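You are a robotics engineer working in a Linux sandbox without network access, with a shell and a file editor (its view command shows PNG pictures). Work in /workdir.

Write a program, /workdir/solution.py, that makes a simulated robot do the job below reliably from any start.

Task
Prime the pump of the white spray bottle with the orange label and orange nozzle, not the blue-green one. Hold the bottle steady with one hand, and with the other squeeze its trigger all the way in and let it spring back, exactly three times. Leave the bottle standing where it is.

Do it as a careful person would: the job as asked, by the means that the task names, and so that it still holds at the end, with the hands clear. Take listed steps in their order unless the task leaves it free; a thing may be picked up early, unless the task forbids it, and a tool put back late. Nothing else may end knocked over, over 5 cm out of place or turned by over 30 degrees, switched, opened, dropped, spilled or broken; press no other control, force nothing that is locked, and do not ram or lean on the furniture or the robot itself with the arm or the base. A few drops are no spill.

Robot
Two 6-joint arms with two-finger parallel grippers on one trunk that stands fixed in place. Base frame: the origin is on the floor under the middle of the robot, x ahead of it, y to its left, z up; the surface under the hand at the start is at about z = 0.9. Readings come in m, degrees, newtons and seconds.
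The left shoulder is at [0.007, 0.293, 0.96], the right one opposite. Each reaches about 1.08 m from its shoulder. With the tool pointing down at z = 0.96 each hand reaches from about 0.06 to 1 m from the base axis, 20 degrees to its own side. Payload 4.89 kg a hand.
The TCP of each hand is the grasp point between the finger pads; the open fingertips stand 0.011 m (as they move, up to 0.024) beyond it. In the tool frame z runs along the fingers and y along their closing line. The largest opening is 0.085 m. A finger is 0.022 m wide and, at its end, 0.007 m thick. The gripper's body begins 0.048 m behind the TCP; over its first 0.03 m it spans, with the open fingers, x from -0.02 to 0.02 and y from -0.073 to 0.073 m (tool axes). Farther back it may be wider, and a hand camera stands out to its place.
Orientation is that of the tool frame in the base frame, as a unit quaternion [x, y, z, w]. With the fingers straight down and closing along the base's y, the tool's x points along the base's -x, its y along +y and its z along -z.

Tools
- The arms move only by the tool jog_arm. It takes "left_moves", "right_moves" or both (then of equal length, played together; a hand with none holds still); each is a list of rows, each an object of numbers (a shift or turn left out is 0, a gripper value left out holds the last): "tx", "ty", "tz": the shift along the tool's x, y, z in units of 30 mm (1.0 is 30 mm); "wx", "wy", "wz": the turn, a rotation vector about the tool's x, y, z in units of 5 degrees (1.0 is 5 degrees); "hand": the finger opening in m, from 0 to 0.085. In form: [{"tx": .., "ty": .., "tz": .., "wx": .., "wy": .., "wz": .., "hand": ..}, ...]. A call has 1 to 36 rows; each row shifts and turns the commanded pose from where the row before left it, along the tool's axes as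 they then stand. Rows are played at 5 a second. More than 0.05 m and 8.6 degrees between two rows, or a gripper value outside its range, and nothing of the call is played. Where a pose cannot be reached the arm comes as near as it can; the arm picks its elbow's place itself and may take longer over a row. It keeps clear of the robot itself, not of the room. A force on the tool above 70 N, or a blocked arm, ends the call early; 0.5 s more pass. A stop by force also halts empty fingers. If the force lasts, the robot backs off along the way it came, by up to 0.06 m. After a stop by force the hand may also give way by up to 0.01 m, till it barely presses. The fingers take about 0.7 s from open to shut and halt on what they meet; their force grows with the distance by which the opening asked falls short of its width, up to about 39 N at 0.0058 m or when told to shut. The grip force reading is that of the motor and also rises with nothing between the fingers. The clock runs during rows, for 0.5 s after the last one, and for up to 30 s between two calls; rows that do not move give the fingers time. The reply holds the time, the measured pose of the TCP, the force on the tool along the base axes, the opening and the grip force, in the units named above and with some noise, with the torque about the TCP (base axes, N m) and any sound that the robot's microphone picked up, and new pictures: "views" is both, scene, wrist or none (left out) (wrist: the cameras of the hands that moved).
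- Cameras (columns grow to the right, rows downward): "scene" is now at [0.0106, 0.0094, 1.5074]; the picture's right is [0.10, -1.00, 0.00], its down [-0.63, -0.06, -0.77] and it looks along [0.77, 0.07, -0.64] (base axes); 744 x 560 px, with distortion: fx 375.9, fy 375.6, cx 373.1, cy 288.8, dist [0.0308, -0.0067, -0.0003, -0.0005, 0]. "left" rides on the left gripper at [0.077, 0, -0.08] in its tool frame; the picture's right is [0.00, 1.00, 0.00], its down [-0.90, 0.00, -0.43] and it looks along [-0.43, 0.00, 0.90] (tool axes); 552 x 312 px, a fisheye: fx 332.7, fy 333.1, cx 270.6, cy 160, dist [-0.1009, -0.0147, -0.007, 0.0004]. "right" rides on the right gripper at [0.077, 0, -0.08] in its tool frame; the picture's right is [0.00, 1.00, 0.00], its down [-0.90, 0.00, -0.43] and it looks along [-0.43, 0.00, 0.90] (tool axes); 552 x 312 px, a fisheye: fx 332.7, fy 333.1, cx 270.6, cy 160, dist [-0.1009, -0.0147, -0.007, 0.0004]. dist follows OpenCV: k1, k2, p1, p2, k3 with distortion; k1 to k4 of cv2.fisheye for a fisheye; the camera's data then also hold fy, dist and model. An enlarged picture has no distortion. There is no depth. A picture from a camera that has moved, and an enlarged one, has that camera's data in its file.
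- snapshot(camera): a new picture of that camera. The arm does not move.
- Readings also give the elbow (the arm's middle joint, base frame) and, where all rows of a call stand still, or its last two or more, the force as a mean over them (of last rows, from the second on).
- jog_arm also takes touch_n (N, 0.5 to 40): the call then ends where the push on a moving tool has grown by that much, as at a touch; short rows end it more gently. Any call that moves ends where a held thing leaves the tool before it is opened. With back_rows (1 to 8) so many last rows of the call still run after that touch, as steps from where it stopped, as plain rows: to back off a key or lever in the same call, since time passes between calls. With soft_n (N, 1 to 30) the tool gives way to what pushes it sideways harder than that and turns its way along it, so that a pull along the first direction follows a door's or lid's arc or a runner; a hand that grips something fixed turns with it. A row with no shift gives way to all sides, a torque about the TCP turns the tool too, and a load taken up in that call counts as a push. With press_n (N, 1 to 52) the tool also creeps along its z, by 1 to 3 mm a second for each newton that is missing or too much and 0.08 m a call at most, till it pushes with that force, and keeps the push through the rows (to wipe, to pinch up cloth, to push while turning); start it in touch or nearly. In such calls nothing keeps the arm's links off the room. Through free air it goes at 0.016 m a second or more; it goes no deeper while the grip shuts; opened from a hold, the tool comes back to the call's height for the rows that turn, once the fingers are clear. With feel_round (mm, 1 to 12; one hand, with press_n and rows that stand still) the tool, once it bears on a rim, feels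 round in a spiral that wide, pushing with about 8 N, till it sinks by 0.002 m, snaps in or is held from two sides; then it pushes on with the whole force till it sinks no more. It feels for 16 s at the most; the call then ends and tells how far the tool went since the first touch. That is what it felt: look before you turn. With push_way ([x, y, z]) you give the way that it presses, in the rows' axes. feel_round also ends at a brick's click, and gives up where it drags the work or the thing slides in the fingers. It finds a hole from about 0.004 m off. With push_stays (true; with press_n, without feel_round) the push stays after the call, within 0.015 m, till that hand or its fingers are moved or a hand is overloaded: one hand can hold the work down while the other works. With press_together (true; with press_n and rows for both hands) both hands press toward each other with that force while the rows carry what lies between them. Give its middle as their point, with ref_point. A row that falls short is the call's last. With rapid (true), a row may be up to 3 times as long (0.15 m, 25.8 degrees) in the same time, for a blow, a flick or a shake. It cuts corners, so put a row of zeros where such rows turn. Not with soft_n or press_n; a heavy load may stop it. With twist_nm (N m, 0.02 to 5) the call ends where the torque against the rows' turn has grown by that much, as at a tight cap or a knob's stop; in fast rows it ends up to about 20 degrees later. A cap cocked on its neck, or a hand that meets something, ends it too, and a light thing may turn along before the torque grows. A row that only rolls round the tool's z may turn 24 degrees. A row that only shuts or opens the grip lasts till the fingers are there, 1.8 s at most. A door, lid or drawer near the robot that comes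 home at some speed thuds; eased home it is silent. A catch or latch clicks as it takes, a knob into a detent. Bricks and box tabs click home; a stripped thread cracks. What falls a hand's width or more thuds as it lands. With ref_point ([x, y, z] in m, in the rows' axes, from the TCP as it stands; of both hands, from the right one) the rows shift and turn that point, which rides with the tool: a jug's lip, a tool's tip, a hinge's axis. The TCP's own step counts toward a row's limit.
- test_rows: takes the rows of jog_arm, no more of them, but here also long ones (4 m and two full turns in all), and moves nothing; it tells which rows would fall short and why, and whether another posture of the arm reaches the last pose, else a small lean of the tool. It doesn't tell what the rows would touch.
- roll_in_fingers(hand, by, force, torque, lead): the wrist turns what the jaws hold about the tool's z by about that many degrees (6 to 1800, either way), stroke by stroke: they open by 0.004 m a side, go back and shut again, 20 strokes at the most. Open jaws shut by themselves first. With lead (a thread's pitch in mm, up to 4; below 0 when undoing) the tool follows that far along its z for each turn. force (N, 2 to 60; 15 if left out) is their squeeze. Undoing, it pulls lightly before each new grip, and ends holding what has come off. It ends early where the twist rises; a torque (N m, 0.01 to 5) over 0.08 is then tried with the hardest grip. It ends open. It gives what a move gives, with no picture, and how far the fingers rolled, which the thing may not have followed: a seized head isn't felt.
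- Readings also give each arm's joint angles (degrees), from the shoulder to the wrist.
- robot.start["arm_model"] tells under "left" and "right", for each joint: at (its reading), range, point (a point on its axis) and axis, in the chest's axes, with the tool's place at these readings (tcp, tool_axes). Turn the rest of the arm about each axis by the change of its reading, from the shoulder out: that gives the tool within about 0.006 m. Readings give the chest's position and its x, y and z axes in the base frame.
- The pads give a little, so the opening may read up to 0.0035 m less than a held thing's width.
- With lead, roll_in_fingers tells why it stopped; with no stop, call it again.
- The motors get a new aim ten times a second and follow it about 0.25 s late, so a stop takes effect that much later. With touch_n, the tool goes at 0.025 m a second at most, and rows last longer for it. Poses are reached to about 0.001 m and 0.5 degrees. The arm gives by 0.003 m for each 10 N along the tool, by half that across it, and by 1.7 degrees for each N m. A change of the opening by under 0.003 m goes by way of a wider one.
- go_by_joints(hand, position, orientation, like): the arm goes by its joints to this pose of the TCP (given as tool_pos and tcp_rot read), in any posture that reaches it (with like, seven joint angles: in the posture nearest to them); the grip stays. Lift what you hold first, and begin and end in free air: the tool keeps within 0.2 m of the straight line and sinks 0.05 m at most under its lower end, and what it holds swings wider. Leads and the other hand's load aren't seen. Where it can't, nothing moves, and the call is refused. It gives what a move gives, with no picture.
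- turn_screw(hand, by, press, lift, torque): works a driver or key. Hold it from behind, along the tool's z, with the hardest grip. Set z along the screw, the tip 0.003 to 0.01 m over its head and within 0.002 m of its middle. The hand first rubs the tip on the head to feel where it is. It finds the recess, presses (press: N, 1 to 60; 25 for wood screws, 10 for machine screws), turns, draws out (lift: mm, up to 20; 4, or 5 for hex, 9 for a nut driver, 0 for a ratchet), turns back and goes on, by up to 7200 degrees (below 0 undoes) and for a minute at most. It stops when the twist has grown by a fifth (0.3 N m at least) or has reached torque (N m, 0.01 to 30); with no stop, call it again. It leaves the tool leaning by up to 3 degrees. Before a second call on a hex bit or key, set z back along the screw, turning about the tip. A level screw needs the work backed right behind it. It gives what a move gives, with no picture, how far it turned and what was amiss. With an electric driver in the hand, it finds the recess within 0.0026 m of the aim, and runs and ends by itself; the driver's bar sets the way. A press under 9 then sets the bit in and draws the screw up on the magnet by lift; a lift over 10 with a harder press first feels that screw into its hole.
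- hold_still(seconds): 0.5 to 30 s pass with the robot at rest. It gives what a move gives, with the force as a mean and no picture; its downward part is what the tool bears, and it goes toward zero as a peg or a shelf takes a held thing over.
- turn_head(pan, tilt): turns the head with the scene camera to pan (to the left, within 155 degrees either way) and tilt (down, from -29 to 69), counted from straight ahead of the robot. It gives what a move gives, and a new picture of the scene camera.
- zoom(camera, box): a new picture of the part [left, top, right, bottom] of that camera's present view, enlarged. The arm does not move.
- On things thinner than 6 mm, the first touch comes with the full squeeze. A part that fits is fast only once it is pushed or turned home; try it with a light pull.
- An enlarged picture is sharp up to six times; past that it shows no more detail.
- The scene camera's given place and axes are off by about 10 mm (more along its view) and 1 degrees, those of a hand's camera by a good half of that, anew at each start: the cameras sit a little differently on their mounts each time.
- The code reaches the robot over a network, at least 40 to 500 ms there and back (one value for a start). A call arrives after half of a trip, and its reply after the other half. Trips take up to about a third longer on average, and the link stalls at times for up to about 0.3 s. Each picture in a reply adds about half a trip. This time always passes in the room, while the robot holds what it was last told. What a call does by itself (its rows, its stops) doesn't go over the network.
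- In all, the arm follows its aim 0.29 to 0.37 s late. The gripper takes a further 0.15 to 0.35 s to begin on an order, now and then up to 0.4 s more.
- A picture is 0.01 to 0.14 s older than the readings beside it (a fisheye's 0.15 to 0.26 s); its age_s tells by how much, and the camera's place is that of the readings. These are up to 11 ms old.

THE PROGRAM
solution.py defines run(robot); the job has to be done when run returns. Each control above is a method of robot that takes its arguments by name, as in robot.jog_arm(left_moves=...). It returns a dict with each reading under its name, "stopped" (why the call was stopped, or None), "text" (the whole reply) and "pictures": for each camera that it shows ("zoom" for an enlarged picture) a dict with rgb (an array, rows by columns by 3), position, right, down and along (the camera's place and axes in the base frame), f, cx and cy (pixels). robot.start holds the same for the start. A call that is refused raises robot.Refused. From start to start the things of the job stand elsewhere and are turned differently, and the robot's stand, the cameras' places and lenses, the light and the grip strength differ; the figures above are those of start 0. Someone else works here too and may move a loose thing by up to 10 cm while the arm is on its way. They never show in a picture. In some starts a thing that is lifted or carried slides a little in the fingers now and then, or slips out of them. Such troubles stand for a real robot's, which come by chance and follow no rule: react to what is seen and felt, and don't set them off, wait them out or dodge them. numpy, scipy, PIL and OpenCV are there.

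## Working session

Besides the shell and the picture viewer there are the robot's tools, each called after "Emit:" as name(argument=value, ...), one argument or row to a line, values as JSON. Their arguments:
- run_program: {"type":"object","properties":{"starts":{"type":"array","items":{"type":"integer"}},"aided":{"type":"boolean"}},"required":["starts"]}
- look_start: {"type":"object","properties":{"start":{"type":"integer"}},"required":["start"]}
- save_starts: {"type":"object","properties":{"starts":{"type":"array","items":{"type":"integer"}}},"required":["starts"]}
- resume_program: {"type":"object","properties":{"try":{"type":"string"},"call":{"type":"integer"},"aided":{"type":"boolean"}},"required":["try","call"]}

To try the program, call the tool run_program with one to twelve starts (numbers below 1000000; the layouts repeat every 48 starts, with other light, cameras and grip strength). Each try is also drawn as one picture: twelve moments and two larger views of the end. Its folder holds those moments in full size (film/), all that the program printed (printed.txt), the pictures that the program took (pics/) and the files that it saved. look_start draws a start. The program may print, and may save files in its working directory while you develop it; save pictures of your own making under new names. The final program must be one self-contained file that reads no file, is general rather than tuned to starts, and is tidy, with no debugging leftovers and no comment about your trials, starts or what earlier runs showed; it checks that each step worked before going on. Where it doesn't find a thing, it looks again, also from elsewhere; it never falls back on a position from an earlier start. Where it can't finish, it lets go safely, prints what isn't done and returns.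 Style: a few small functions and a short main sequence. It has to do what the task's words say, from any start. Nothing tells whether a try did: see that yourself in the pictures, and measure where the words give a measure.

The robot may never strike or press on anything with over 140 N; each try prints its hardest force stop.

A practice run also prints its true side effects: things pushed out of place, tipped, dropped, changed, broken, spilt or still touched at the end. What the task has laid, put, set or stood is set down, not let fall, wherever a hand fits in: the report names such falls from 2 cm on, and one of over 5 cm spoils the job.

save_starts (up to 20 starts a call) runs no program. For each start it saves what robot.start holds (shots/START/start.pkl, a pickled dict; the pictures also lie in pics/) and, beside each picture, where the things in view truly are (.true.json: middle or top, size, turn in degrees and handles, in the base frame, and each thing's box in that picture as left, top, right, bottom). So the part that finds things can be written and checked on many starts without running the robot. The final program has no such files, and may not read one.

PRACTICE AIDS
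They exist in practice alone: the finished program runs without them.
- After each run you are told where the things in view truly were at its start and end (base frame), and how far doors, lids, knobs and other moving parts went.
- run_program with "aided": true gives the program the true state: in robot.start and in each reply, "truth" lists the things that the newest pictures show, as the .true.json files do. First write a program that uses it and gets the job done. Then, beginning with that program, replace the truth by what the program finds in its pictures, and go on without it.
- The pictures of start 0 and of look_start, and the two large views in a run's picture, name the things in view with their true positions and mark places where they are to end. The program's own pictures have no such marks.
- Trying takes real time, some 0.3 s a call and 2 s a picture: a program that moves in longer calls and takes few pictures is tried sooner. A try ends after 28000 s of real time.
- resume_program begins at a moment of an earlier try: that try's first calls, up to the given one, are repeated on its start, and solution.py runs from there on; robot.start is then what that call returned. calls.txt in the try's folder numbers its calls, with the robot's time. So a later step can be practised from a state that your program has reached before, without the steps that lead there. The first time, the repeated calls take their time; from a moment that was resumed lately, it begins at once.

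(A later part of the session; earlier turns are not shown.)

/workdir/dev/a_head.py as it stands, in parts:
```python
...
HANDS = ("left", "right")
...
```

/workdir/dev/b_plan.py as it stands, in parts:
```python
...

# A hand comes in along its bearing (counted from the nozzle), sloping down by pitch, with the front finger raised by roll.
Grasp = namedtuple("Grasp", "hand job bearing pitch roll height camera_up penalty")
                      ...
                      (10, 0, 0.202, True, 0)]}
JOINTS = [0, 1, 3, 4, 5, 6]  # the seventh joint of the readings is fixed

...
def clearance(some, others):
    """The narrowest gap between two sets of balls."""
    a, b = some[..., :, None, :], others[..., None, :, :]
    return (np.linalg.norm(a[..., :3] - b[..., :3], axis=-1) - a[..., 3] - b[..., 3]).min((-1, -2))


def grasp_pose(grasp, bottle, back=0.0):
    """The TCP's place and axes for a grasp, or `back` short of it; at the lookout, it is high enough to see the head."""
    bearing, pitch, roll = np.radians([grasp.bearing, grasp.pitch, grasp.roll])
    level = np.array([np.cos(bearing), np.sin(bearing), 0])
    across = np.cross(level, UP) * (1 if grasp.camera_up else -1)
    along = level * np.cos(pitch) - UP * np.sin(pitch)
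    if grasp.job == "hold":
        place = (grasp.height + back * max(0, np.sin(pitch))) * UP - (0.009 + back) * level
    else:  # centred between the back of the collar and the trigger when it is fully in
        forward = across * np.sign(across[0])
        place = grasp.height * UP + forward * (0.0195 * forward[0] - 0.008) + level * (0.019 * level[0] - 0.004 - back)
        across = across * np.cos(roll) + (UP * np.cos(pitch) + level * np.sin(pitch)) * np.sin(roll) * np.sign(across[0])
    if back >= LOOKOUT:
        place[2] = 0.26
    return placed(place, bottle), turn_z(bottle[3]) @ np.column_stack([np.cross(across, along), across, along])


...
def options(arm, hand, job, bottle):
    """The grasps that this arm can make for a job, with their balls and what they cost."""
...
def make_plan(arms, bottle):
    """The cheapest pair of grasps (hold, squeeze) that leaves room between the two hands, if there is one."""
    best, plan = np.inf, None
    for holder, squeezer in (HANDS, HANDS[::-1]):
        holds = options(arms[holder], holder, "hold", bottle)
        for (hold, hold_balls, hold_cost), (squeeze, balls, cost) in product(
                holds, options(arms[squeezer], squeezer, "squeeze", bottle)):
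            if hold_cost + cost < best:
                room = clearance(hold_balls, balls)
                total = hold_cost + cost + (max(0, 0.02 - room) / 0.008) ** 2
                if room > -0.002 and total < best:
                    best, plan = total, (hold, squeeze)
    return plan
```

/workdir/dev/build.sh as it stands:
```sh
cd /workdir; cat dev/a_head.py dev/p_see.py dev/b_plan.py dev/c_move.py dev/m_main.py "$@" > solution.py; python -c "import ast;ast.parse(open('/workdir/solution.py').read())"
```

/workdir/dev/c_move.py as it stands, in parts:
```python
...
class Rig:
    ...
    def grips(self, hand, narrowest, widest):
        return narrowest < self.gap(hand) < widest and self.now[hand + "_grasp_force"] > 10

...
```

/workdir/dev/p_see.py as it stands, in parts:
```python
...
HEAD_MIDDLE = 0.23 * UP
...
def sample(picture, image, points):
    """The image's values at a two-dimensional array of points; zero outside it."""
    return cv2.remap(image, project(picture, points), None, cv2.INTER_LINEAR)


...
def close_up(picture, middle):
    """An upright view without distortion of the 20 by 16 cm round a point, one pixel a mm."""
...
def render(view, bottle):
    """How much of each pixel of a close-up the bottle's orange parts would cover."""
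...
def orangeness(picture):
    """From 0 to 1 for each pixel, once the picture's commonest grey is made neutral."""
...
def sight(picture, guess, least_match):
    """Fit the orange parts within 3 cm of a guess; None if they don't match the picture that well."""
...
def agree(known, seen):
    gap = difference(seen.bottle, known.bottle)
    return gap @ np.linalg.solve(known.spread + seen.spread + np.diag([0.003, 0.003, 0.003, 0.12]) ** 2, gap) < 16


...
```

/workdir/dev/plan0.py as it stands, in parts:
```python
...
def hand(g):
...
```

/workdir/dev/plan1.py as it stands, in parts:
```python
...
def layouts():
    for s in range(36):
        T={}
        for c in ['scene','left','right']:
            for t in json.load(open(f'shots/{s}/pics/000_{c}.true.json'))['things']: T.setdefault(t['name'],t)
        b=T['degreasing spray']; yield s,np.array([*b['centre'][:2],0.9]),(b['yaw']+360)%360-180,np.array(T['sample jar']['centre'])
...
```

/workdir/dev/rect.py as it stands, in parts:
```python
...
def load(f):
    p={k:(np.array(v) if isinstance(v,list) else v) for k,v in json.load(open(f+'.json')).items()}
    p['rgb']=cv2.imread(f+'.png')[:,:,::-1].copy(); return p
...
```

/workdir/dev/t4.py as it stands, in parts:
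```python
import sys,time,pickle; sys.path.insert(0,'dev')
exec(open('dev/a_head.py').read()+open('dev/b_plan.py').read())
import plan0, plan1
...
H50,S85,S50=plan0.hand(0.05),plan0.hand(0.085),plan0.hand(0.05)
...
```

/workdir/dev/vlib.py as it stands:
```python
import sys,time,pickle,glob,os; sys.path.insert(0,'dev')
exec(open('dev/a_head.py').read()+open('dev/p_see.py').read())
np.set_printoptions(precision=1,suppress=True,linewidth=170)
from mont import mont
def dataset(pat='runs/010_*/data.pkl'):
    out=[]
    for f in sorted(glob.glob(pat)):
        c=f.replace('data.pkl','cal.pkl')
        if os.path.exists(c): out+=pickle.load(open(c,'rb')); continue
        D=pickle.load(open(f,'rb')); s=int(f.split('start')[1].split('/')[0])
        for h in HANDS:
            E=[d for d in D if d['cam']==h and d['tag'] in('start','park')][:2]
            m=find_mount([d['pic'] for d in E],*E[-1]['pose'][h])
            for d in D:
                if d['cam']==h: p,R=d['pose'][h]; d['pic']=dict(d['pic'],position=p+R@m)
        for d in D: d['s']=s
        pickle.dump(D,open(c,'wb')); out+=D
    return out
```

Emit:
run_program(
  starts=[68,74,49,52,55,76],
)

```text
start 68: the program ran to its end; ended at 126 s after 40 calls; force stops 0; side effects: none; picture: runs/012_start68/film.png
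truly, at the start (base frame, m): degreasing spray middle [0.995, -0.097, 1.035], turned 92.0 degrees; degreasing spray trigger middle [0.996, -0.134, 1.125], turned to -0.0 degrees (shut 0.0, open 20.0); print button middle [0.853, 0.14, 0.976], slid to -0.0 (shut 0.0, open 0.002); ink pad middle [0.785, 0.35, 0.908], turned -90.0 degrees; cardboard box middle [0.755, -0.285, 0.944], turned -95.0 degrees; jar lid middle [0.755, -0.11, 0.979], turned -90.0 degrees; label printer middle [0.885, 0.17, 0.937], turned -90.0 degrees; cable tie middle [0.695, -0.453, 0.902], turned -90.0 degrees; cable tie middle [0.716, -0.453, 0.902], turned -87.0 degrees; sample jar middle [0.755, -0.11, 0.941], turned -90.0 degrees; cable tie middle [0.737, -0.453, 0.902], turned -84.0 degrees; printer lid middle [0.933, 0.17, 0.98], turned to -0.0 degrees (shut 0.0, open 105.0)
truly, at the end (base frame, m): degreasing spray middle [1.0, -0.108, 1.035], turned 111.0 degrees; degreasing spray trigger middle [1.014, -0.142, 1.125], turned to -0.0 degrees (shut 0.0, open 20.0); print button middle [0.853, 0.14, 0.976], slid to -0.0 (shut 0.0, open 0.002); jar lid middle [0.755, -0.11, 0.979], turned -90.0 degrees; printer lid middle [0.933, 0.17, 0.98], turned to -0.0 degrees (shut 0.0, open 105.0); cardboard box middle [0.755, -0.285, 0.944], turned -95.0 degrees; label roll middle [0.965, 0.04, 0.929], turned -180.0 degrees; label printer middle [0.885, 0.17, 0.937], turned -90.0 degrees; sample jar middle [0.755, -0.11, 0.941], turned -90.0 degrees; label roll middle [0.935, 0.17, 0.937], turned 180.0 degrees; top left fixings cabinet drawer middle [1.16, -0.181, 1.132], slid to 0.0 (shut 0.0, open 0.125); cable tie middle [0.737, -0.453, 0.902], turned -84.0 degrees; shop rag middle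 [1.113, 0.067, 0.9]; cable tie middle [0.716, -0.453, 0.902], turned -87.0 degrees; top middle fixings cabinet drawer middle [1.16, -0.31, 1.132], slid to 0.0 (shut 0.0, open 0.125); cable tie middle [0.695, -0.453, 0.902], turned -90.0 degrees
truly, parts that move: degreasing spray trigger turns from 0 (shut) to 20 (open) degrees: -0 at the start, -0 to 20 on the way, -0 at the end; print button slides from 0 (shut) to 2 (open) mm: -0 at the start, -0 to -0 on the way, -0 at the end; printer lid turns from 0 (shut) to 105 (open) degrees: -0 at the start, -0 to -0 on the way, -0 at the end; top left fixings cabinet drawer slides from 0 (shut) to 125 (open) mm: 0 at the start, 0 to 0 on the way, 0 at the end; middle left fixings cabinet drawer slides from 0 (shut) to 125 (open) mm: 0 at the start, 0 to 0 on the way, 0 at the end; right workbench drawer slides from 0 (shut) to 415 (open) mm: 0 at the start, 0 to 0 on the way, 0 at the end; bottom left fixings cabinet drawer slides from 0 (shut) to 125 (open) mm: 0 at the start, 0 to 0 on the way, 0 at the end; top middle fixings cabinet drawer slides from 0 (shut) to 125 (open) mm: 0 at the start, 0 to 0 on the way, 0 at the end
Done: 3 full strokes, and the bottle stands in its place.

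start 74: the program ran to its end; ended at 124 s after 42 calls; force stops 0; side effects: none; picture: runs/012_start74/film.png
truly, at the start (base frame, m): degreasing spray middle [0.946, -0.108, 1.035], turned -168.0 degrees; degreasing spray trigger middle [0.982, -0.1, 1.125], turned to -0.0 degrees (shut 0.0, open 20.0); cardboard box middle [0.755, -0.335, 0.944], turned -95.0 degrees; cable tie middle [0.695, -0.503, 0.902], turned -90.0 degrees; print button middle [0.803, 0.09, 0.976], slid to -0.0 (shut 0.0, open 0.002); cable tie middle [0.716, -0.503, 0.902], turned -87.0 degrees; cable tie middle [0.737, -0.503, 0.902], turned -84.0 degrees; jar lid middle [0.755, -0.16, 0.979], turned -90.0 degrees; label printer middle [0.835, 0.12, 0.937], turned -90.0 degrees; sample jar middle [0.755, -0.16, 0.941], turned -90.0 degrees; ink pad middle [0.785, 0.3, 0.908], turned -90.0 degrees; printer lid middle [0.883, 0.12, 0.98], turned to -0.0 degrees (shut 0.0, open 105.0); label roll middle [0.915, -0.01, 0.929], turned 180.0 degrees
truly, at the end (base frame, m): degreasing spray middle [0.948, -0.108, 1.035], turned -166.0 degrees; degreasing spray trigger middle [0.983, -0.099, 1.125], turned to -0.0 degrees (shut 0.0, open 20.0); jar lid middle [0.755, -0.16, 0.979], turned -90.0 degrees; printer lid middle [0.883, 0.12, 0.98], turned to -0.0 degrees (shut 0.0, open 105.0); print button middle [0.803, 0.09, 0.976], slid to -0.0 (shut 0.0, open 0.002); sample jar middle [0.755, -0.16, 0.941], turned -90.0 degrees; label printer middle [0.835, 0.12, 0.937], turned -90.0 degrees; label roll middle [0.915, -0.01, 0.929], turned 180.0 degrees; cardboard box middle [0.755, -0.335, 0.944], turned -95.0 degrees; ink pad middle [0.785, 0.3, 0.908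], turned -90.0 degrees; safety goggles middle [1.095, 0.28, 0.937], turned -90.0 degrees; shop rag middle [1.113, 0.016, 0.9]; right workbench drawer middle [0.803, -0.179, 0.778], slid to 0.0 (shut 0.0, open 0.415); cable tie middle [0.737, -0.503, 0.902], turned -84.0 degrees; cable tie middle [0.716, -0.503, 0.902], turned -87.0 degrees; cable tie middle [0.695, -0.503, 0.902], turned -90.0 degrees
truly, parts that move: degreasing spray trigger turns from 0 (shut) to 20 (open) degrees: -0 at the start, -0 to 20 on the way, -0 at the end; print button slides from 0 (shut) to 2 (open) mm: -0 at the start, -0 to -0 on the way, -0 at the end; printer lid turns from 0 (shut) to 105 (open) degrees: -0 at the start, -0 to -0 on the way, -0 at the end; right workbench drawer slides from 0 (shut) to 415 (open) mm: 0 at the start, 0 to 0 on the way, 0 at the end; top left fixings cabinet drawer slides from 0 (shut) to 125 (open) mm: 0 at the start, 0 to 0 on the way, 0 at the end; middle left fixings cabinet drawer slides from 0 (shut) to 125 (open) mm: 0 at the start, 0 to 0 on the way, 0 at the end; bottom left fixings cabinet drawer slides from 0 (shut) to 125 (open) mm: 0 at the start, 0 to 0 on the way, 0 at the end
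Done: 3 full strokes, and the bottle stands in its place.

start 49: the program ran to its end; ended at 113 s after 42 calls; force stops 0; side effects: none; picture: runs/012_start49/film.png
truly, at the start (base frame, m): degreasing spray middle [0.958, -0.123, 1.035], turned 128.0 degrees; degreasing spray trigger middle [0.98, -0.152, 1.125], turned to -0.0 degrees (shut 0.0, open 20.0); ink pad middle [0.835, 0.3, 0.908], turned -90.0 degrees; print button middle [0.916, 0.09, 0.976], slid to -0.0 (shut 0.0, open 0.002); jar lid middle [0.805, -0.16, 0.979], turned -90.0 degrees
truly, at the end (base frame, m): degreasing spray middle [0.958, -0.125, 1.035], turned 136.0 degrees; degreasing spray trigger middle [0.984, -0.151, 1.125], turned to -0.0 degrees (shut 0.0, open 20.0); jar lid middle [0.805, -0.16, 0.979], turned -90.0 degrees; cardboard box middle [0.805, -0.335, 0.944], turned -95.0 degrees; sample jar middle [0.805, -0.16, 0.941], turned -90.0 degrees; print button middle [0.916, 0.09, 0.976], slid to -0.0 (shut 0.0, open 0.002); printer lid middle [0.996, 0.12, 0.98], turned to -0.0 degrees (shut 0.0, open 105.0); label printer middle [0.948, 0.12, 0.937], turned -90.0 degrees; label roll middle [1.028, -0.01, 0.929], turned -180.0 degrees; cable tie middle [0.787, -0.503, 0.902], turned -84.0 degrees; cable tie middle [0.766, -0.503, 0.902], turned -87.0 degrees; cable tie middle [0.745, -0.503, 0.902], turned -90.0 degrees; right workbench drawer middle [0.853, -0.179, 0.778], slid to 0.0 (shut 0.0, open 0.415); top left fixings cabinet drawer middle [1.21, -0.231, 1.132], slid to 0.0 (shut 0.0, open 0.125); ink pad middle [0.835, 0.3, 0.908], turned -90.0 degrees; top middle fixings cabinet drawer middle [1.21, -0.36, 1.132], slid to 0.0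 (shut 0.0, open 0.125)
truly, parts that move: degreasing spray trigger turns from 0 (shut) to 20 (open) degrees: -0 at the start, -0 to 20 on the way, -0 at the end; print button slides from 0 (shut) to 2 (open) mm: -0 at the start, -0 to -0 on the way, -0 at the end; printer lid turns from 0 (shut) to 105 (open) degrees: -0 at the start, -0 to -0 on the way, -0 at the end; right workbench drawer slides from 0 (shut) to 415 (open) mm: 0 at the start, 0 to 0 on the way, 0 at the end; top left fixings cabinet drawer slides from 0 (shut) to 125 (open) mm: 0 at the start, 0 to 0 on the way, 0 at the end; top middle fixings cabinet drawer slides from 0 (shut) to 125 (open) mm: 0 at the start, 0 to 0 on the way, 0 at the end; middle left fixings cabinet drawer slides from 0 (shut) to 125 (open) mm: 0 at the start, 0 to 0 on the way, 0 at the end; bottom left fixings cabinet drawer slides from 0 (shut) to 125 (open) mm: 0 at the start, 0 to 0 on the way, 0 at the end
Done: 3 full strokes, and the bottle stands in its place.

start 52: the program ran to its end; ended at 127 s after 44 calls; force stops 0; side effects: none; picture: runs/012_start52/film.png
truly, at the start (base frame, m): degreasing spray middle [0.633, -0.146, 1.035], turned -94.0 degrees; degreasing spray trigger middle [0.635, -0.109, 1.125], turned to -0.0 degrees (shut 0.0, open 20.0); cardboard box middle [0.755, -0.335, 0.944], turned -95.0 degrees; cable tie middle [0.695, -0.503, 0.902], turned -90.0 degrees; cable tie middle [0.716, -0.503, 0.902], turned -87.0 degrees; cable tie middle [0.737, -0.503, 0.902], turned -84.0 degrees; jar lid middle [0.755, -0.16, 0.979], turned -90.0 degrees; sample jar middle [0.755, -0.16, 0.941], turned -90.0 degrees; print button middle [0.858, 0.09, 0.976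], slid to -0.0 (shut 0.0, open 0.002); ink pad middle [0.785, 0.3, 0.908], turned -90.0 degrees; label printer middle [0.89, 0.12, 0.937], turned -90.0 degrees; printer lid middle [0.938, 0.12, 0.98], turned to -0.0 degrees (shut 0.0, open 105.0)
truly, at the end (base frame, m): degreasing spray middle [0.637, -0.146, 1.035], turned -94.0 degrees; degreasing spray trigger middle [0.639, -0.109, 1.125], turned to -0.0 degrees (shut 0.0, open 20.0); jar lid middle [0.755, -0.16, 0.979], turned -90.0 degrees; cardboard box middle [0.755, -0.335, 0.944], turned -95.0 degrees; sample jar middle [0.755, -0.16, 0.941], turned -90.0 degrees; cable tie middle [0.695, -0.503, 0.902], turned -90.0 degrees; cable tie middle [0.716, -0.503, 0.902], turned -87.0 degrees; cable tie middle [0.737, -0.503, 0.902], turned -84.0 degrees
truly, parts that move: degreasing spray trigger turns from 0 (shut) to 20 (open) degrees: -0 at the start, -0 to 20 on the way, -0 at the end; print button slides from 0 (shut) to 2 (open) mm: -0 at the start, -0 to -0 on the way, -0 at the end; printer lid turns from 0 (shut) to 105 (open) degrees: -0 at the start, -0 to -0 on the way, -0 at the end; right workbench drawer slides from 0 (shut) to 415 (open) mm: 0 at the start, 0 to 0 on the way, 0 at the end
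Done: 3 full strokes, and the bottle stands in its place.

start 55: the program ran to its end; ended at 162 s after 52 calls; force stops 0; side effects: none; picture: runs/012_start55/film.png
truly, at the start (base frame, m): degreasing spray middle [0.981, -0.134, 1.035], turned 7.0 degrees; degreasing spray trigger middle [0.944, -0.139, 1.125], turned to -0.0 degrees (shut 0.0, open 20.0); cable tie middle [0.745, -0.503, 0.902], turned -90.0 degrees; cable tie middle [0.766, -0.503, 0.902], turned -87.0 degrees; cardboard box middle [0.805, -0.335, 0.944], turned -95.0 degrees; cable tie middle [0.787, -0.503, 0.902], turned -84.0 degrees; jar lid middle [0.805, -0.16, 0.979], turned -90.0 degrees; sample jar middle [0.805, -0.16, 0.941], turned -90.0 degrees
truly, at the end (base frame, m): degreasing spray middle [0.98, -0.134, 1.035], turned 8.0 degrees; degreasing spray trigger middle [0.944, -0.139, 1.125], turned to -0.0 degrees (shut 0.0, open 20.0); print button middle [0.853, 0.09, 0.976], slid to -0.0 (shut 0.0, open 0.002); jar lid middle [0.805, -0.16, 0.979], turned -90.0 degrees; printer lid middle [0.933, 0.12, 0.98], turned to -0.0 degrees (shut 0.0, open 105.0); cardboard box middle [0.805, -0.335, 0.944], turned -95.0 degrees; sample jar middle [0.805, -0.16, 0.941], turned -90.0 degrees; label printer middle [0.885, 0.12, 0.937], turned -90.0 degrees; label roll middle [0.965, -0.01, 0.929], turned -180.0 degrees; cable tie middle [0.787, -0.503, 0.902], turned -84.0 degrees; cable tie middle [0.766, -0.503, 0.902], turned -87.0 degrees; cable tie middle [0.745, -0.503, 0.902], turned -90.0 degrees; ink pad middle [0.835, 0.3, 0.908], turned -90.0 degrees; right workbench drawer middle [0.853, -0.179, 0.778], slid to 0.0 (shut 0.0, open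 0.415); top left fixings cabinet drawer middle [1.21, -0.231, 1.132], slid to 0.0 (shut 0.0, open 0.125); top middle fixings cabinet drawer middle [1.21, -0.36, 1.132], slid to 0.0 (shut 0.0, open 0.125)
truly, parts that move: degreasing spray trigger turns from 0 (shut) to 20 (open) degrees: -0 at the start, -0 to 20 on the way, -0 at the end; right workbench drawer slides from 0 (shut) to 415 (open) mm: 0 at the start, 0 to 0 on the way, 0 at the end; top left fixings cabinet drawer slides from 0 (shut) to 125 (open) mm: 0 at the start, 0 to 0 on the way, 0 at the end; printer lid turns from 0 (shut) to 105 (open) degrees: -0 at the start, -0 to -0 on the way, -0 at the end; top middle fixings cabinet drawer slides from 0 (shut) to 125 (open) mm: 0 at the start, 0 to 0 on the way, 0 at the end; middle left fixings cabinet drawer slides from 0 (shut) to 125 (open) mm: 0 at the start, 0 to 0 on the way, 0 at the end; middle middle fixings cabinet drawer slides from 0 (shut) to 125 (open) mm: 0 at the start, 0 to 0 on the way, 0 at the end; print button slides from 0 (shut) to 2 (open) mm: -0 at the start, -0 to -0 on the way, -0 at the end
Done: 3 full strokes, and the bottle stands in its place.

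start 76: the program ran to its end; ended at 120 s after 42 calls; force stops 0; side effects: none; picture: runs/012_start76/film.png
truly, at the start (base frame, m): degreasing spray middle [0.944, -0.111, 1.035], turned -47.0 degrees; degreasing spray trigger middle [0.919, -0.084, 1.125], turned to -0.0 degrees (shut 0.0, open 20.0); jar lid middle [0.755, -0.16, 0.979], turned -90.0 degrees; cardboard box middle [0.755, -0.335, 0.944], turned -95.0 degrees; sample jar middle [0.755, -0.16, 0.941], turned -90.0 degrees; cable tie middle [0.695, -0.503, 0.902], turned -90.0 degrees; cable tie middle [0.716, -0.503, 0.902], turned -87.0 degrees; cable tie middle [0.737, -0.503, 0.902], turned -84.0 degrees
truly, at the end (base frame, m): degreasing spray middle [0.943, -0.111, 1.035], turned -47.0 degrees; degreasing spray trigger middle [0.919, -0.084, 1.125], turned to -0.0 degrees (shut 0.0, open 20.0); print button middle [0.803, 0.09, 0.976], slid to -0.0 (shut 0.0, open 0.002); jar lid middle [0.755, -0.16, 0.979], turned -90.0 degrees; printer lid middle [0.883, 0.12, 0.98], turned to -0.0 degrees (shut 0.0, open 105.0); sample jar middle [0.755, -0.16, 0.941], turned -90.0 degrees; label printer middle [0.835, 0.12, 0.937], turned -90.0 degrees; cardboard box middle [0.755, -0.335, 0.944], turned -95.0 degrees; label roll middle [0.915, -0.01, 0.929], turned -180.0 degrees; cable tie middle [0.737, -0.503, 0.902], turned -84.0 degrees; ink pad middle [0.785, 0.3, 0.908], turned -90.0 degrees; cable tie middle [0.716, -0.503, 0.902], turned -87.0 degrees; cable tie middle [0.695, -0.503, 0.902], turned -90.0 degrees; top left fixings cabinet drawer middle [1.16, -0.231, 1.132], slid to 0.0 (shut 0.0, open 0.125); right workbench drawer middle [0.803,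 -0.179, 0.778], slid to 0.0 (shut 0.0, open 0.415); top middle fixings cabinet drawer middle [1.16, -0.36, 1.132], slid to 0.0 (shut 0.0, open 0.125)
truly, parts that move: degreasing spray trigger turns from 0 (shut) to 20 (open) degrees: -0 at the start, -0 to 20 on the way, -0 at the end; print button slides from 0 (shut) to 2 (open) mm: -0 at the start, -0 to -0 on the way, -0 at the end; printer lid turns from 0 (shut) to 105 (open) degrees: -0 at the start, -0 to -0 on the way, -0 at the end; right workbench drawer slides from 0 (shut) to 415 (open) mm: 0 at the start, 0 to 0 on the way, 0 at the end; top left fixings cabinet drawer slides from 0 (shut) to 125 (open) mm: 0 at the start, 0 to 0 on the way, 0 at the end; top middle fixings cabinet drawer slides from 0 (shut) to 125 (open) mm: 0 at the start, 0 to 0 on the way, 0 at the end; middle left fixings cabinet drawer slides from 0 (shut) to 125 (open) mm: 0 at the start, 0 to 0 on the way, 0 at the end; bottom left fixings cabinet drawer slides from 0 (shut) to 125 (open) mm: 0 at the start, 0 to 0 on the way, 0 at the end
Done: 3 full strokes, and the bottle stands in its place.
```

```bash
cd /workdir && for s in 68 74 49 52 55 76; do echo == $s; grep -E 'plan|survey|STOP|gap 0.0[2-7]' runs/012_start$s/log.txt | sed 's/fingers //' | cut -c1-140; done; grep -vE 'fingers' runs/012_start68/log.txt | cut -c1-100
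```

```text
== 68
survey [ 0.9978 -0.098   0.9015] h273.6
plan [('left', 'hold', 36, 28, 0, 0.135, False), ('right', 'squeeze', 114, 20, 0, 0.202, False)]
left 0.0 gap 0.053 grip 38.4 F [-0.9, 0.9, 4.4] False
right 0.03 gap 0.0495 grip 39.9 F [-3.0, -0.6, -0.7] True
right 0.03 gap 0.049 grip 41.3 F [-3.1, -2.6, -0.2] True
right 0.03 gap 0.0487 grip 38.3 F [-4.1, -2.2, 0.0] True
== 74
survey [ 0.9424 -0.1121  0.8976] h12.7
plan [('right', 'hold', 4, 0, 0, 0.154, True), ('left', 'squeeze', 282, 20, 0, 0.202, False)]
right 0.0 gap 0.0432 grip 23.9 F [-2.5, 0.5, -0.4] False
left 0.03 gap 0.0491 grip 24.3 F [-5.9, 4.9, 1.1] True
left 0.03 gap 0.0492 grip 24.3 F [-4.9, 4.7, 0.4] True
left 0.03 gap 0.0491 grip 24.7 F [-7.0, 5.6, 0.5] True
== 49
survey [ 0.9672 -0.1257  0.8994] h307.7
plan [('left', 'hold', 20, -5, 0, 0.158, True), ('right', 'squeeze', 90, 20, 0, 0.202, False)]
left 0.0 gap 0.0473 grip 38.4 F [0.6, 1.4, 2.7] False
right 0.03 gap 0.0504 grip 38.2 F [-6.9, 2.4, 0.8] True
right 0.03 gap 0.0489 grip 38.0 F [-4.7, -0.4, 0.6] True
right 0.03 gap 0.048 grip 38.3 F [-5.3, -1.1, -0.2] True
== 52
survey [ 0.6305 -0.1478  0.8995] h85.5
plan [('right', 'hold', 308, 0, 0, 0.154, True), ('left', 'squeeze', 240, 10, 0, 0.202, True)]
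right 0.0 gap 0.0574 grip 31.4 F [-0.1, 0.9, 3.4] False
left 0.03 gap 0.0492 grip 31.1 F [-0.7, -0.6, -1.2] True
left 0.03 gap 0.0492 grip 30.8 F [-1.8, 0.4, 0.2] True
left 0.03 gap 0.0488 grip 31.0 F [-2.6, -1.1, -0.3] True
== 55
survey [ 0.9745 -0.1321  0.9008] h188.1
plan [('right', 'hold', 204, 0, 0, 0.154, True), ('left', 'squeeze', 117, 20, 0, 0.202, False)]
plan [('right', 'hold', 208, 0, 0, 0.154, True), ('left', 'squeeze', 123, 20, 0, 0.202, False)]
right 0.0 gap 0.0493 grip 40.8 F [-0.6, -1.1, 0.0] False
left 0.03 gap 0.0489 grip 41.0 F [1.7, 1.3, 0.2] True
left 0.03 gap 0.0486 grip 40.8 F [0.6, 2.9, 0.3] True
left 0.03 gap 0.0488 grip 41.0 F [0.8, 4.2, 0.2] True
== 76
survey [ 0.9356 -0.1144  0.9008] h130.7
plan [('left', 'hold', 180, 0, 0, 0.154, True), ('right', 'squeeze', 270, 20, 0, 0.202, False)]
left 0.0 gap 0.042 grip 19.0 F [1.0, 0.6, -1.1] False
right 0.03 gap 0.0514 grip 18.6 F [-1.8, -5.6, -0.2] True
right 0.03 gap 0.0507 grip 19.4 F [-2.5, -4.6, -1.0] True
right 0.03 gap 0.0498 grip 19.7 F [-2.3, -2.0, 0.0] True
survey [ 0.9978 -0.098   0.9015] h273.6
plan [('left', 'hold', 36, 28, 0, 0.135, False), ('right', 'squeeze', 114, 20, 0, 0.202, False)]
    left [-0.8785  0.737   0.1221 -0.6798] [0.96]
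    right [-3.9681  1.6101 -1.6055 -3.4237] [0.96]
again t=54 [ 0.9957 -0.0957  0.9011] h272.8
    left [-3.7907  3.5399 -0.0452  0.4046] [0.96]
    right [-2.3492 -0.685  -1.1701 -2.6979] [0.96]
again t=60 [ 0.9944 -0.095   0.9012] h272.3
    right [-0.7441 -1.3065 -1.3679 -1.9993] [0.96]
again t=68 [ 0.9946 -0.0953  0.9009] h271.9
    right [  0.9076 -11.4192  -1.208   14.8778] [0.96]
again t=77 [ 0.998  -0.1037  0.9011] h282.4
    left [ 33.9506 -39.326   -0.9687   3.6094] [0.96]
    right [ 0.1041 -2.9301 -1.5992  1.4858] [0.96]
again t=124 [ 1.0001 -0.1053  0.9007] h287.8
```

```bash
cd /workdir && python - <<'E'
p='dev/b_plan.py'; s=open(p).read()
i=s.index('# A hand comes in along'); j=s.index('JOINTS =')
s=s[:i]+'''# A hand comes in along its bearing (degrees from the nozzle), sloping down by pitch, with the finger on the
# trigger raised by roll, and stops a little short of the middle of what it grips.
Grasp = namedtuple("Grasp", "hand job bearing pitch roll height short camera_up penalty")
BEARINGS = {"hold": np.r_[0:360:4], "squeeze": np.r_[54:133:3, 228:307:3]}
STYLES = {"hold": [(0, 0, 0.154, 0.004, True, 0),        # level, at the waist
                   (0, 0, 0.149, 0.004, True, 0),        # more room for the other hand
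                   (-5, 0, 0.158, 0.009, True, 2),       # a longer reach
                   (28, 0, 0.135, 0.007, False, 8)],     # the longest reach
          "squeeze": [(20, 0, 0.202, 0.004, False, 0),   # on the lower half of the trigger, opposite the collar
                      (16, 9, 0.199, 0.004, False, 1.5),  # ducks under the tail of the head
                      (0, 0, 0.202, 0.004, True, 0),     # for a bottle near the robot
                      (10, 0, 0.202, 0.004, True, 0)]}
'''+s[j:]
s=s.replace("- (0.009 + back) * level","- (grasp.short + back) * level").replace("0.019 * level[0] - 0.004 - back","0.019 * level[0] - grasp.short - back")
open(p,'w').write(s)
E
cat > dev/v10.py <<'E'
from vlib import *
from PIL import Image
def overlay(pic,b):
    v=close_up(pic,b[:3]+HEAD_MIDDLE); im=cv2.resize(v['rgb'],None,fx=2,fy=2,interpolation=cv2.INTER_CUBIC).copy()
    m=cv2.resize(render(v,b),None,fx=2,fy=2)>0.5
    cv2.drawContours(im,cv2.findContours(m.astype(np.uint8),cv2.RETR_LIST,cv2.CHAIN_APPROX_NONE)[0],-1,(0,255,0),1)
    o=cv2.resize(sample(pic,orangeness(pic),v['points']),None,fx=2,fy=2)
    return np.vstack([im,np.dstack([o*255]*3).astype(np.uint8)])
if __name__=='__main__':
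    D=pickle.load(open(sys.argv[1]+'/data.pkl','rb')); ims=[]
    for i in eval(sys.argv[2]):
        d=D[i]; s=sight(d['pic'],d['known'][0][:3],0); print(d['cam'],d['t'],s and (np.round(1000*s.bottle[:3]),np.degrees(s.bottle[3]),1000*np.sqrt(np.diag(s.spread))))
        ims.append(overlay(d['pic'],s.bottle if s else d['known'][0]))
    Image.fromarray(np.hstack(ims)).save('dev/m1.png')
E
python dev/v10.py runs/012_start68 "[5,7,-2]"; python dev/t4.py | grep -E '^(20|1|7|26|28|4) '
```

```text
left 54.2 (array([997., -97., 902.]), np.float64(272.9042863027716), array([ 9.3, 11.1,  2.7, 41.7]))
left 59.7 (array([992., -92., 901.]), np.float64(273.1764747338305), array([ 5.9,  7. ,  3.7, 49.6]))
left 124.3 (array([1032., -143.,  900.]), np.float64(285.9736224372955), array([13.7, 16.2,  2.8, 55.4]))
1 [ 0.96 -0.12] -52 | hold l az -32 b  20 h0.158 p-5F 0 el  24 j5 -79 | sq r az  38 b  90 h0.202 p20N 0 el  63 j5  55 | clr 13 0.7s
4 [ 0.63 -0.15] 86 | hold r az  34 b -52 h0.154 p 0F 0 el 119 j5 -56 | sq l az -22 b-108 h0.202 p 0F 0 el  84 j5-108 | clr 8 2.9s
7 [ 0.98 -0.13] -173 | hold r az  35 b-152 h0.154 p 0F 0 el  48 j5 -56 | sq l az -50 b 123 h0.202 p20N 0 el  18 j5  59 | clr 16 0.9s
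20 [ 1.  -0.1] -88 | hold l az -52 b  36 h0.135 p28N 0 el  15 j5  57 | sq r az  20 b 108 h0.202 p 0F 0 el  41 j5 -77 | clr 0 1.1s
26 [ 0.95 -0.11] 12 | hold r az  20 b   8 h0.154 p 0F 0 el  60 j5 -78 | sq l az -66 b -78 h0.202 p20N 0 el  12 j5  41 | clr 13 0.8s
28 [ 0.94 -0.11] 133 | hold l az -43 b-176 h0.154 p 0F 0 el  20 j5 -65 | sq r az  43 b -90 h0.202 p10F 0 el  36 j5 -49 | clr 12 0.9s
```

View /workdir/dev/m1.png

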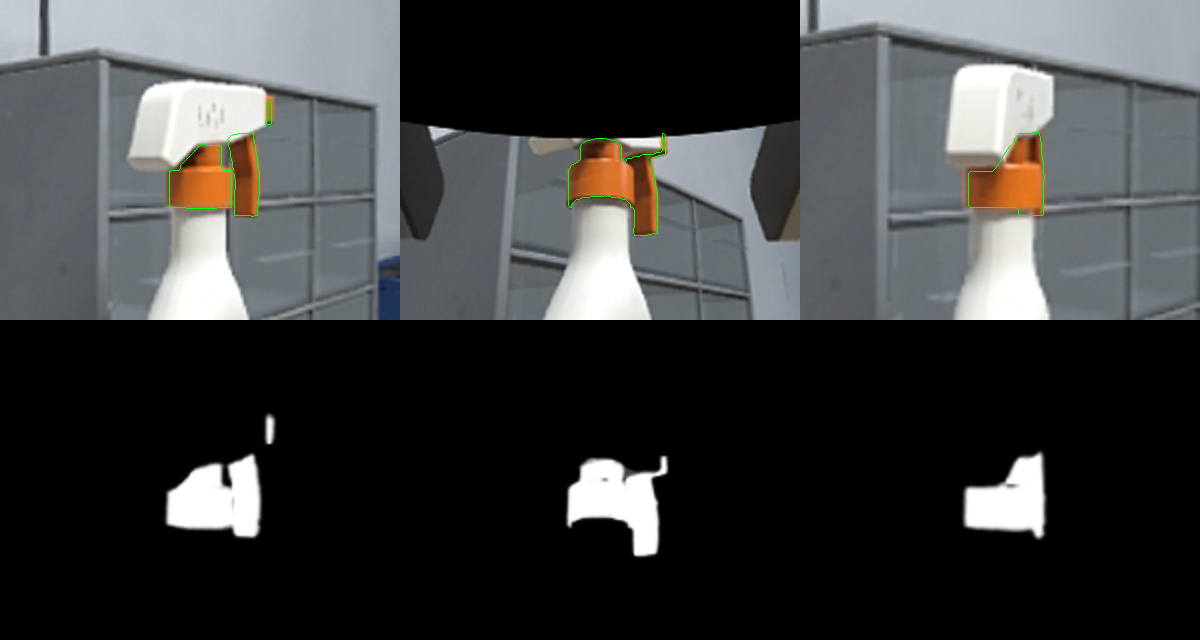

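```bash
cd /workdir && python - <<'E'
p='dev/b_plan.py'; s=open(p).read()
s=s.replace("(max(0, 0.02 - room) / 0.008) ** 2","(max(0, 0.02 - room) / 0.008) ** 2 + 1500 * max(0, 0.008 - room)")
open(p,'w').write(s)
p='dev/p_see.py'; s=open(p).read()
s=s.replace("known.spread + seen.spread + np.diag([0.003, 0.003, 0.003, 0.12]) ** 2","known.spread + 3 * seen.spread + np.diag([0.002, 0.002, 0.002, 0.08]) ** 2")
open(p,'w').write(s)
E
cat > dev/t11.py <<'E'
import sys; sys.path.insert(0,'dev')
from t4 import *
from scipy.spatial import cKDTree
L={s:np.r_[o,np.radians(noz)] for s,o,noz,j in plan1.layouts()}
for b in (L[20],):
    R=[]
    for hh,sh in (HANDS,HANDS[::-1]):
        S=options(arms[sh],sh,'squeeze',b)
        for (h,hb,hc),(s,sb,sc) in product(options(arms[hh],hh,'hold',b),S): R.append((clearance(hb,sb),h,s,hc,sc))
    R.sort(key=lambda r:-r[0]); print(b); seen=set()
    for c,h,s,hc,sc in R:
        if (h.hand,h.pitch,h.height,s.pitch) in seen or c<-0.004: continue
        seen.add((h.hand,h.pitch,h.height,s.pitch))
        hp,sp=grasp_pose(h,b),grasp_pose(s,b); out=[]
        for X in (S85,S50):
            A=np.vstack(plan0.hand(0.06)); Bq=np.vstack(X)
            d,i=cKDTree(A@hp[1].T+hp[0]).query(Bq@sp[1].T+sp[0]); k=d.argmin(); out.append((round(d[k]*1000),A[i[k]].round(3).tolist(),Bq[k].round(3).tolist()))
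        print('  ',round(c*1000),h.hand,h.bearing,h.pitch,h.height,'|',s.bearing,s.pitch,'%.1f %.1f'%(hc,sc),min(out))
E
python dev/t11.py;  python dev/t4.py | tail -36| grep -vE 'h0.154 p 0F.*p20N.*clr 1[3-9]'
```

```text
[ 0.995 -0.098  0.9   -1.536]
   12 right 144 -5 0.158 | 54 16 7.6 28.4 (12, [0.011, 0.03, 0.019], [0.011, 0.025, 0.021])
   3 left 36 28 0.135 | 132 20 14.2 8.2 (7, [-0.049, -0.017, -0.079], [-0.011, 0.056, 0.001])
   3 left 36 28 0.135 | 132 0 14.2 8.6 (6, [-0.049, -0.011, -0.079], [0.011, -0.056, 0.011])
   2 right 144 -5 0.158 | 63 20 7.6 21.4 (10, [0.02, 0.03, -0.027], [0.011, -0.032, 0.021])
   2 left 36 28 0.135 | 117 16 14.2 6.1 (3, [-0.02, -0.015, -0.059], [0.011, 0.056, -0.005])
   2 left 36 28 0.135 | 123 10 14.2 8.5 (6, [-0.049, -0.017, -0.079], [0.011, -0.056, -0.01])
   -2 right 140 0 0.154 | 54 16 5.1 28.4 (5, [0.081, -0.014, -0.08], [-0.014, -0.073, -0.034])
   -2 right 140 0 0.149 | 54 16 6.4 28.4 (3, [0.085, -0.014, -0.078], [-0.014, -0.073, -0.034])
1 [ 0.96 -0.12] -52 | hold l az -32 b  20 h0.158 p-5F 0 el  24 j5 -79 | sq r az  38 b  90 h0.202 p20N 0 el  63 j5  55 | clr 13 0.7s
4 [ 0.63 -0.15] 86 | hold r az  34 b -52 h0.154 p 0F 0 el 119 j5 -56 | sq l az -37 b-123 h0.202 p10F 0 el  81 j5 -86 | clr 12 4.5s
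10 [ 0.89 -0.04] 114 | hold l az -66 b-180 h0.154 p 0F 0 el  35 j5 -32 | sq r az  24 b -90 h0.202 p20N 0 el  76 j5  81 | clr 12 0.9s
12 [ 0.61 -0.1 ] 82 | hold r az  38 b -44 h0.154 p 0F 0 el 119 j5 -58 | sq l az -32 b-114 h0.202 p10F 0 el  90 j5 -91 | clr 12 4.4s
20 [ 1.  -0.1] -88 | hold l az -52 b  36 h0.135 p28N 0 el  15 j5  57 | sq r az  44 b 132 h0.202 p20N 0 el  52 j5  50 | clr 7 1.3s
21 [ 0.67 -0.02] 109 | hold l az -59 b-168 h0.149 p 0F 0 el  96 j5 -41 | sq r az  28 b -81 h0.202 p 0F 0 el  99 j5 -84 | clr 14 2.0s
28 [ 0.94 -0.11] 133 | hold l az -43 b-176 h0.154 p 0F 0 el  20 j5 -65 | sq r az  43 b -90 h0.202 p10F 0 el  36 j5 -49 | clr 12 0.9s
29 [ 0.74 -0.04] -119 | hold r az  53 b 172 h0.154 p 0F 0 el  90 j5 -42 | sq l az -35 b  84 h0.202 p10F 0 el  75 j5 -77 | clr 12 2.7s
```

```bash
cd /workdir && sh dev/build.sh dev/z_log.py
```

```text
(no output)
```

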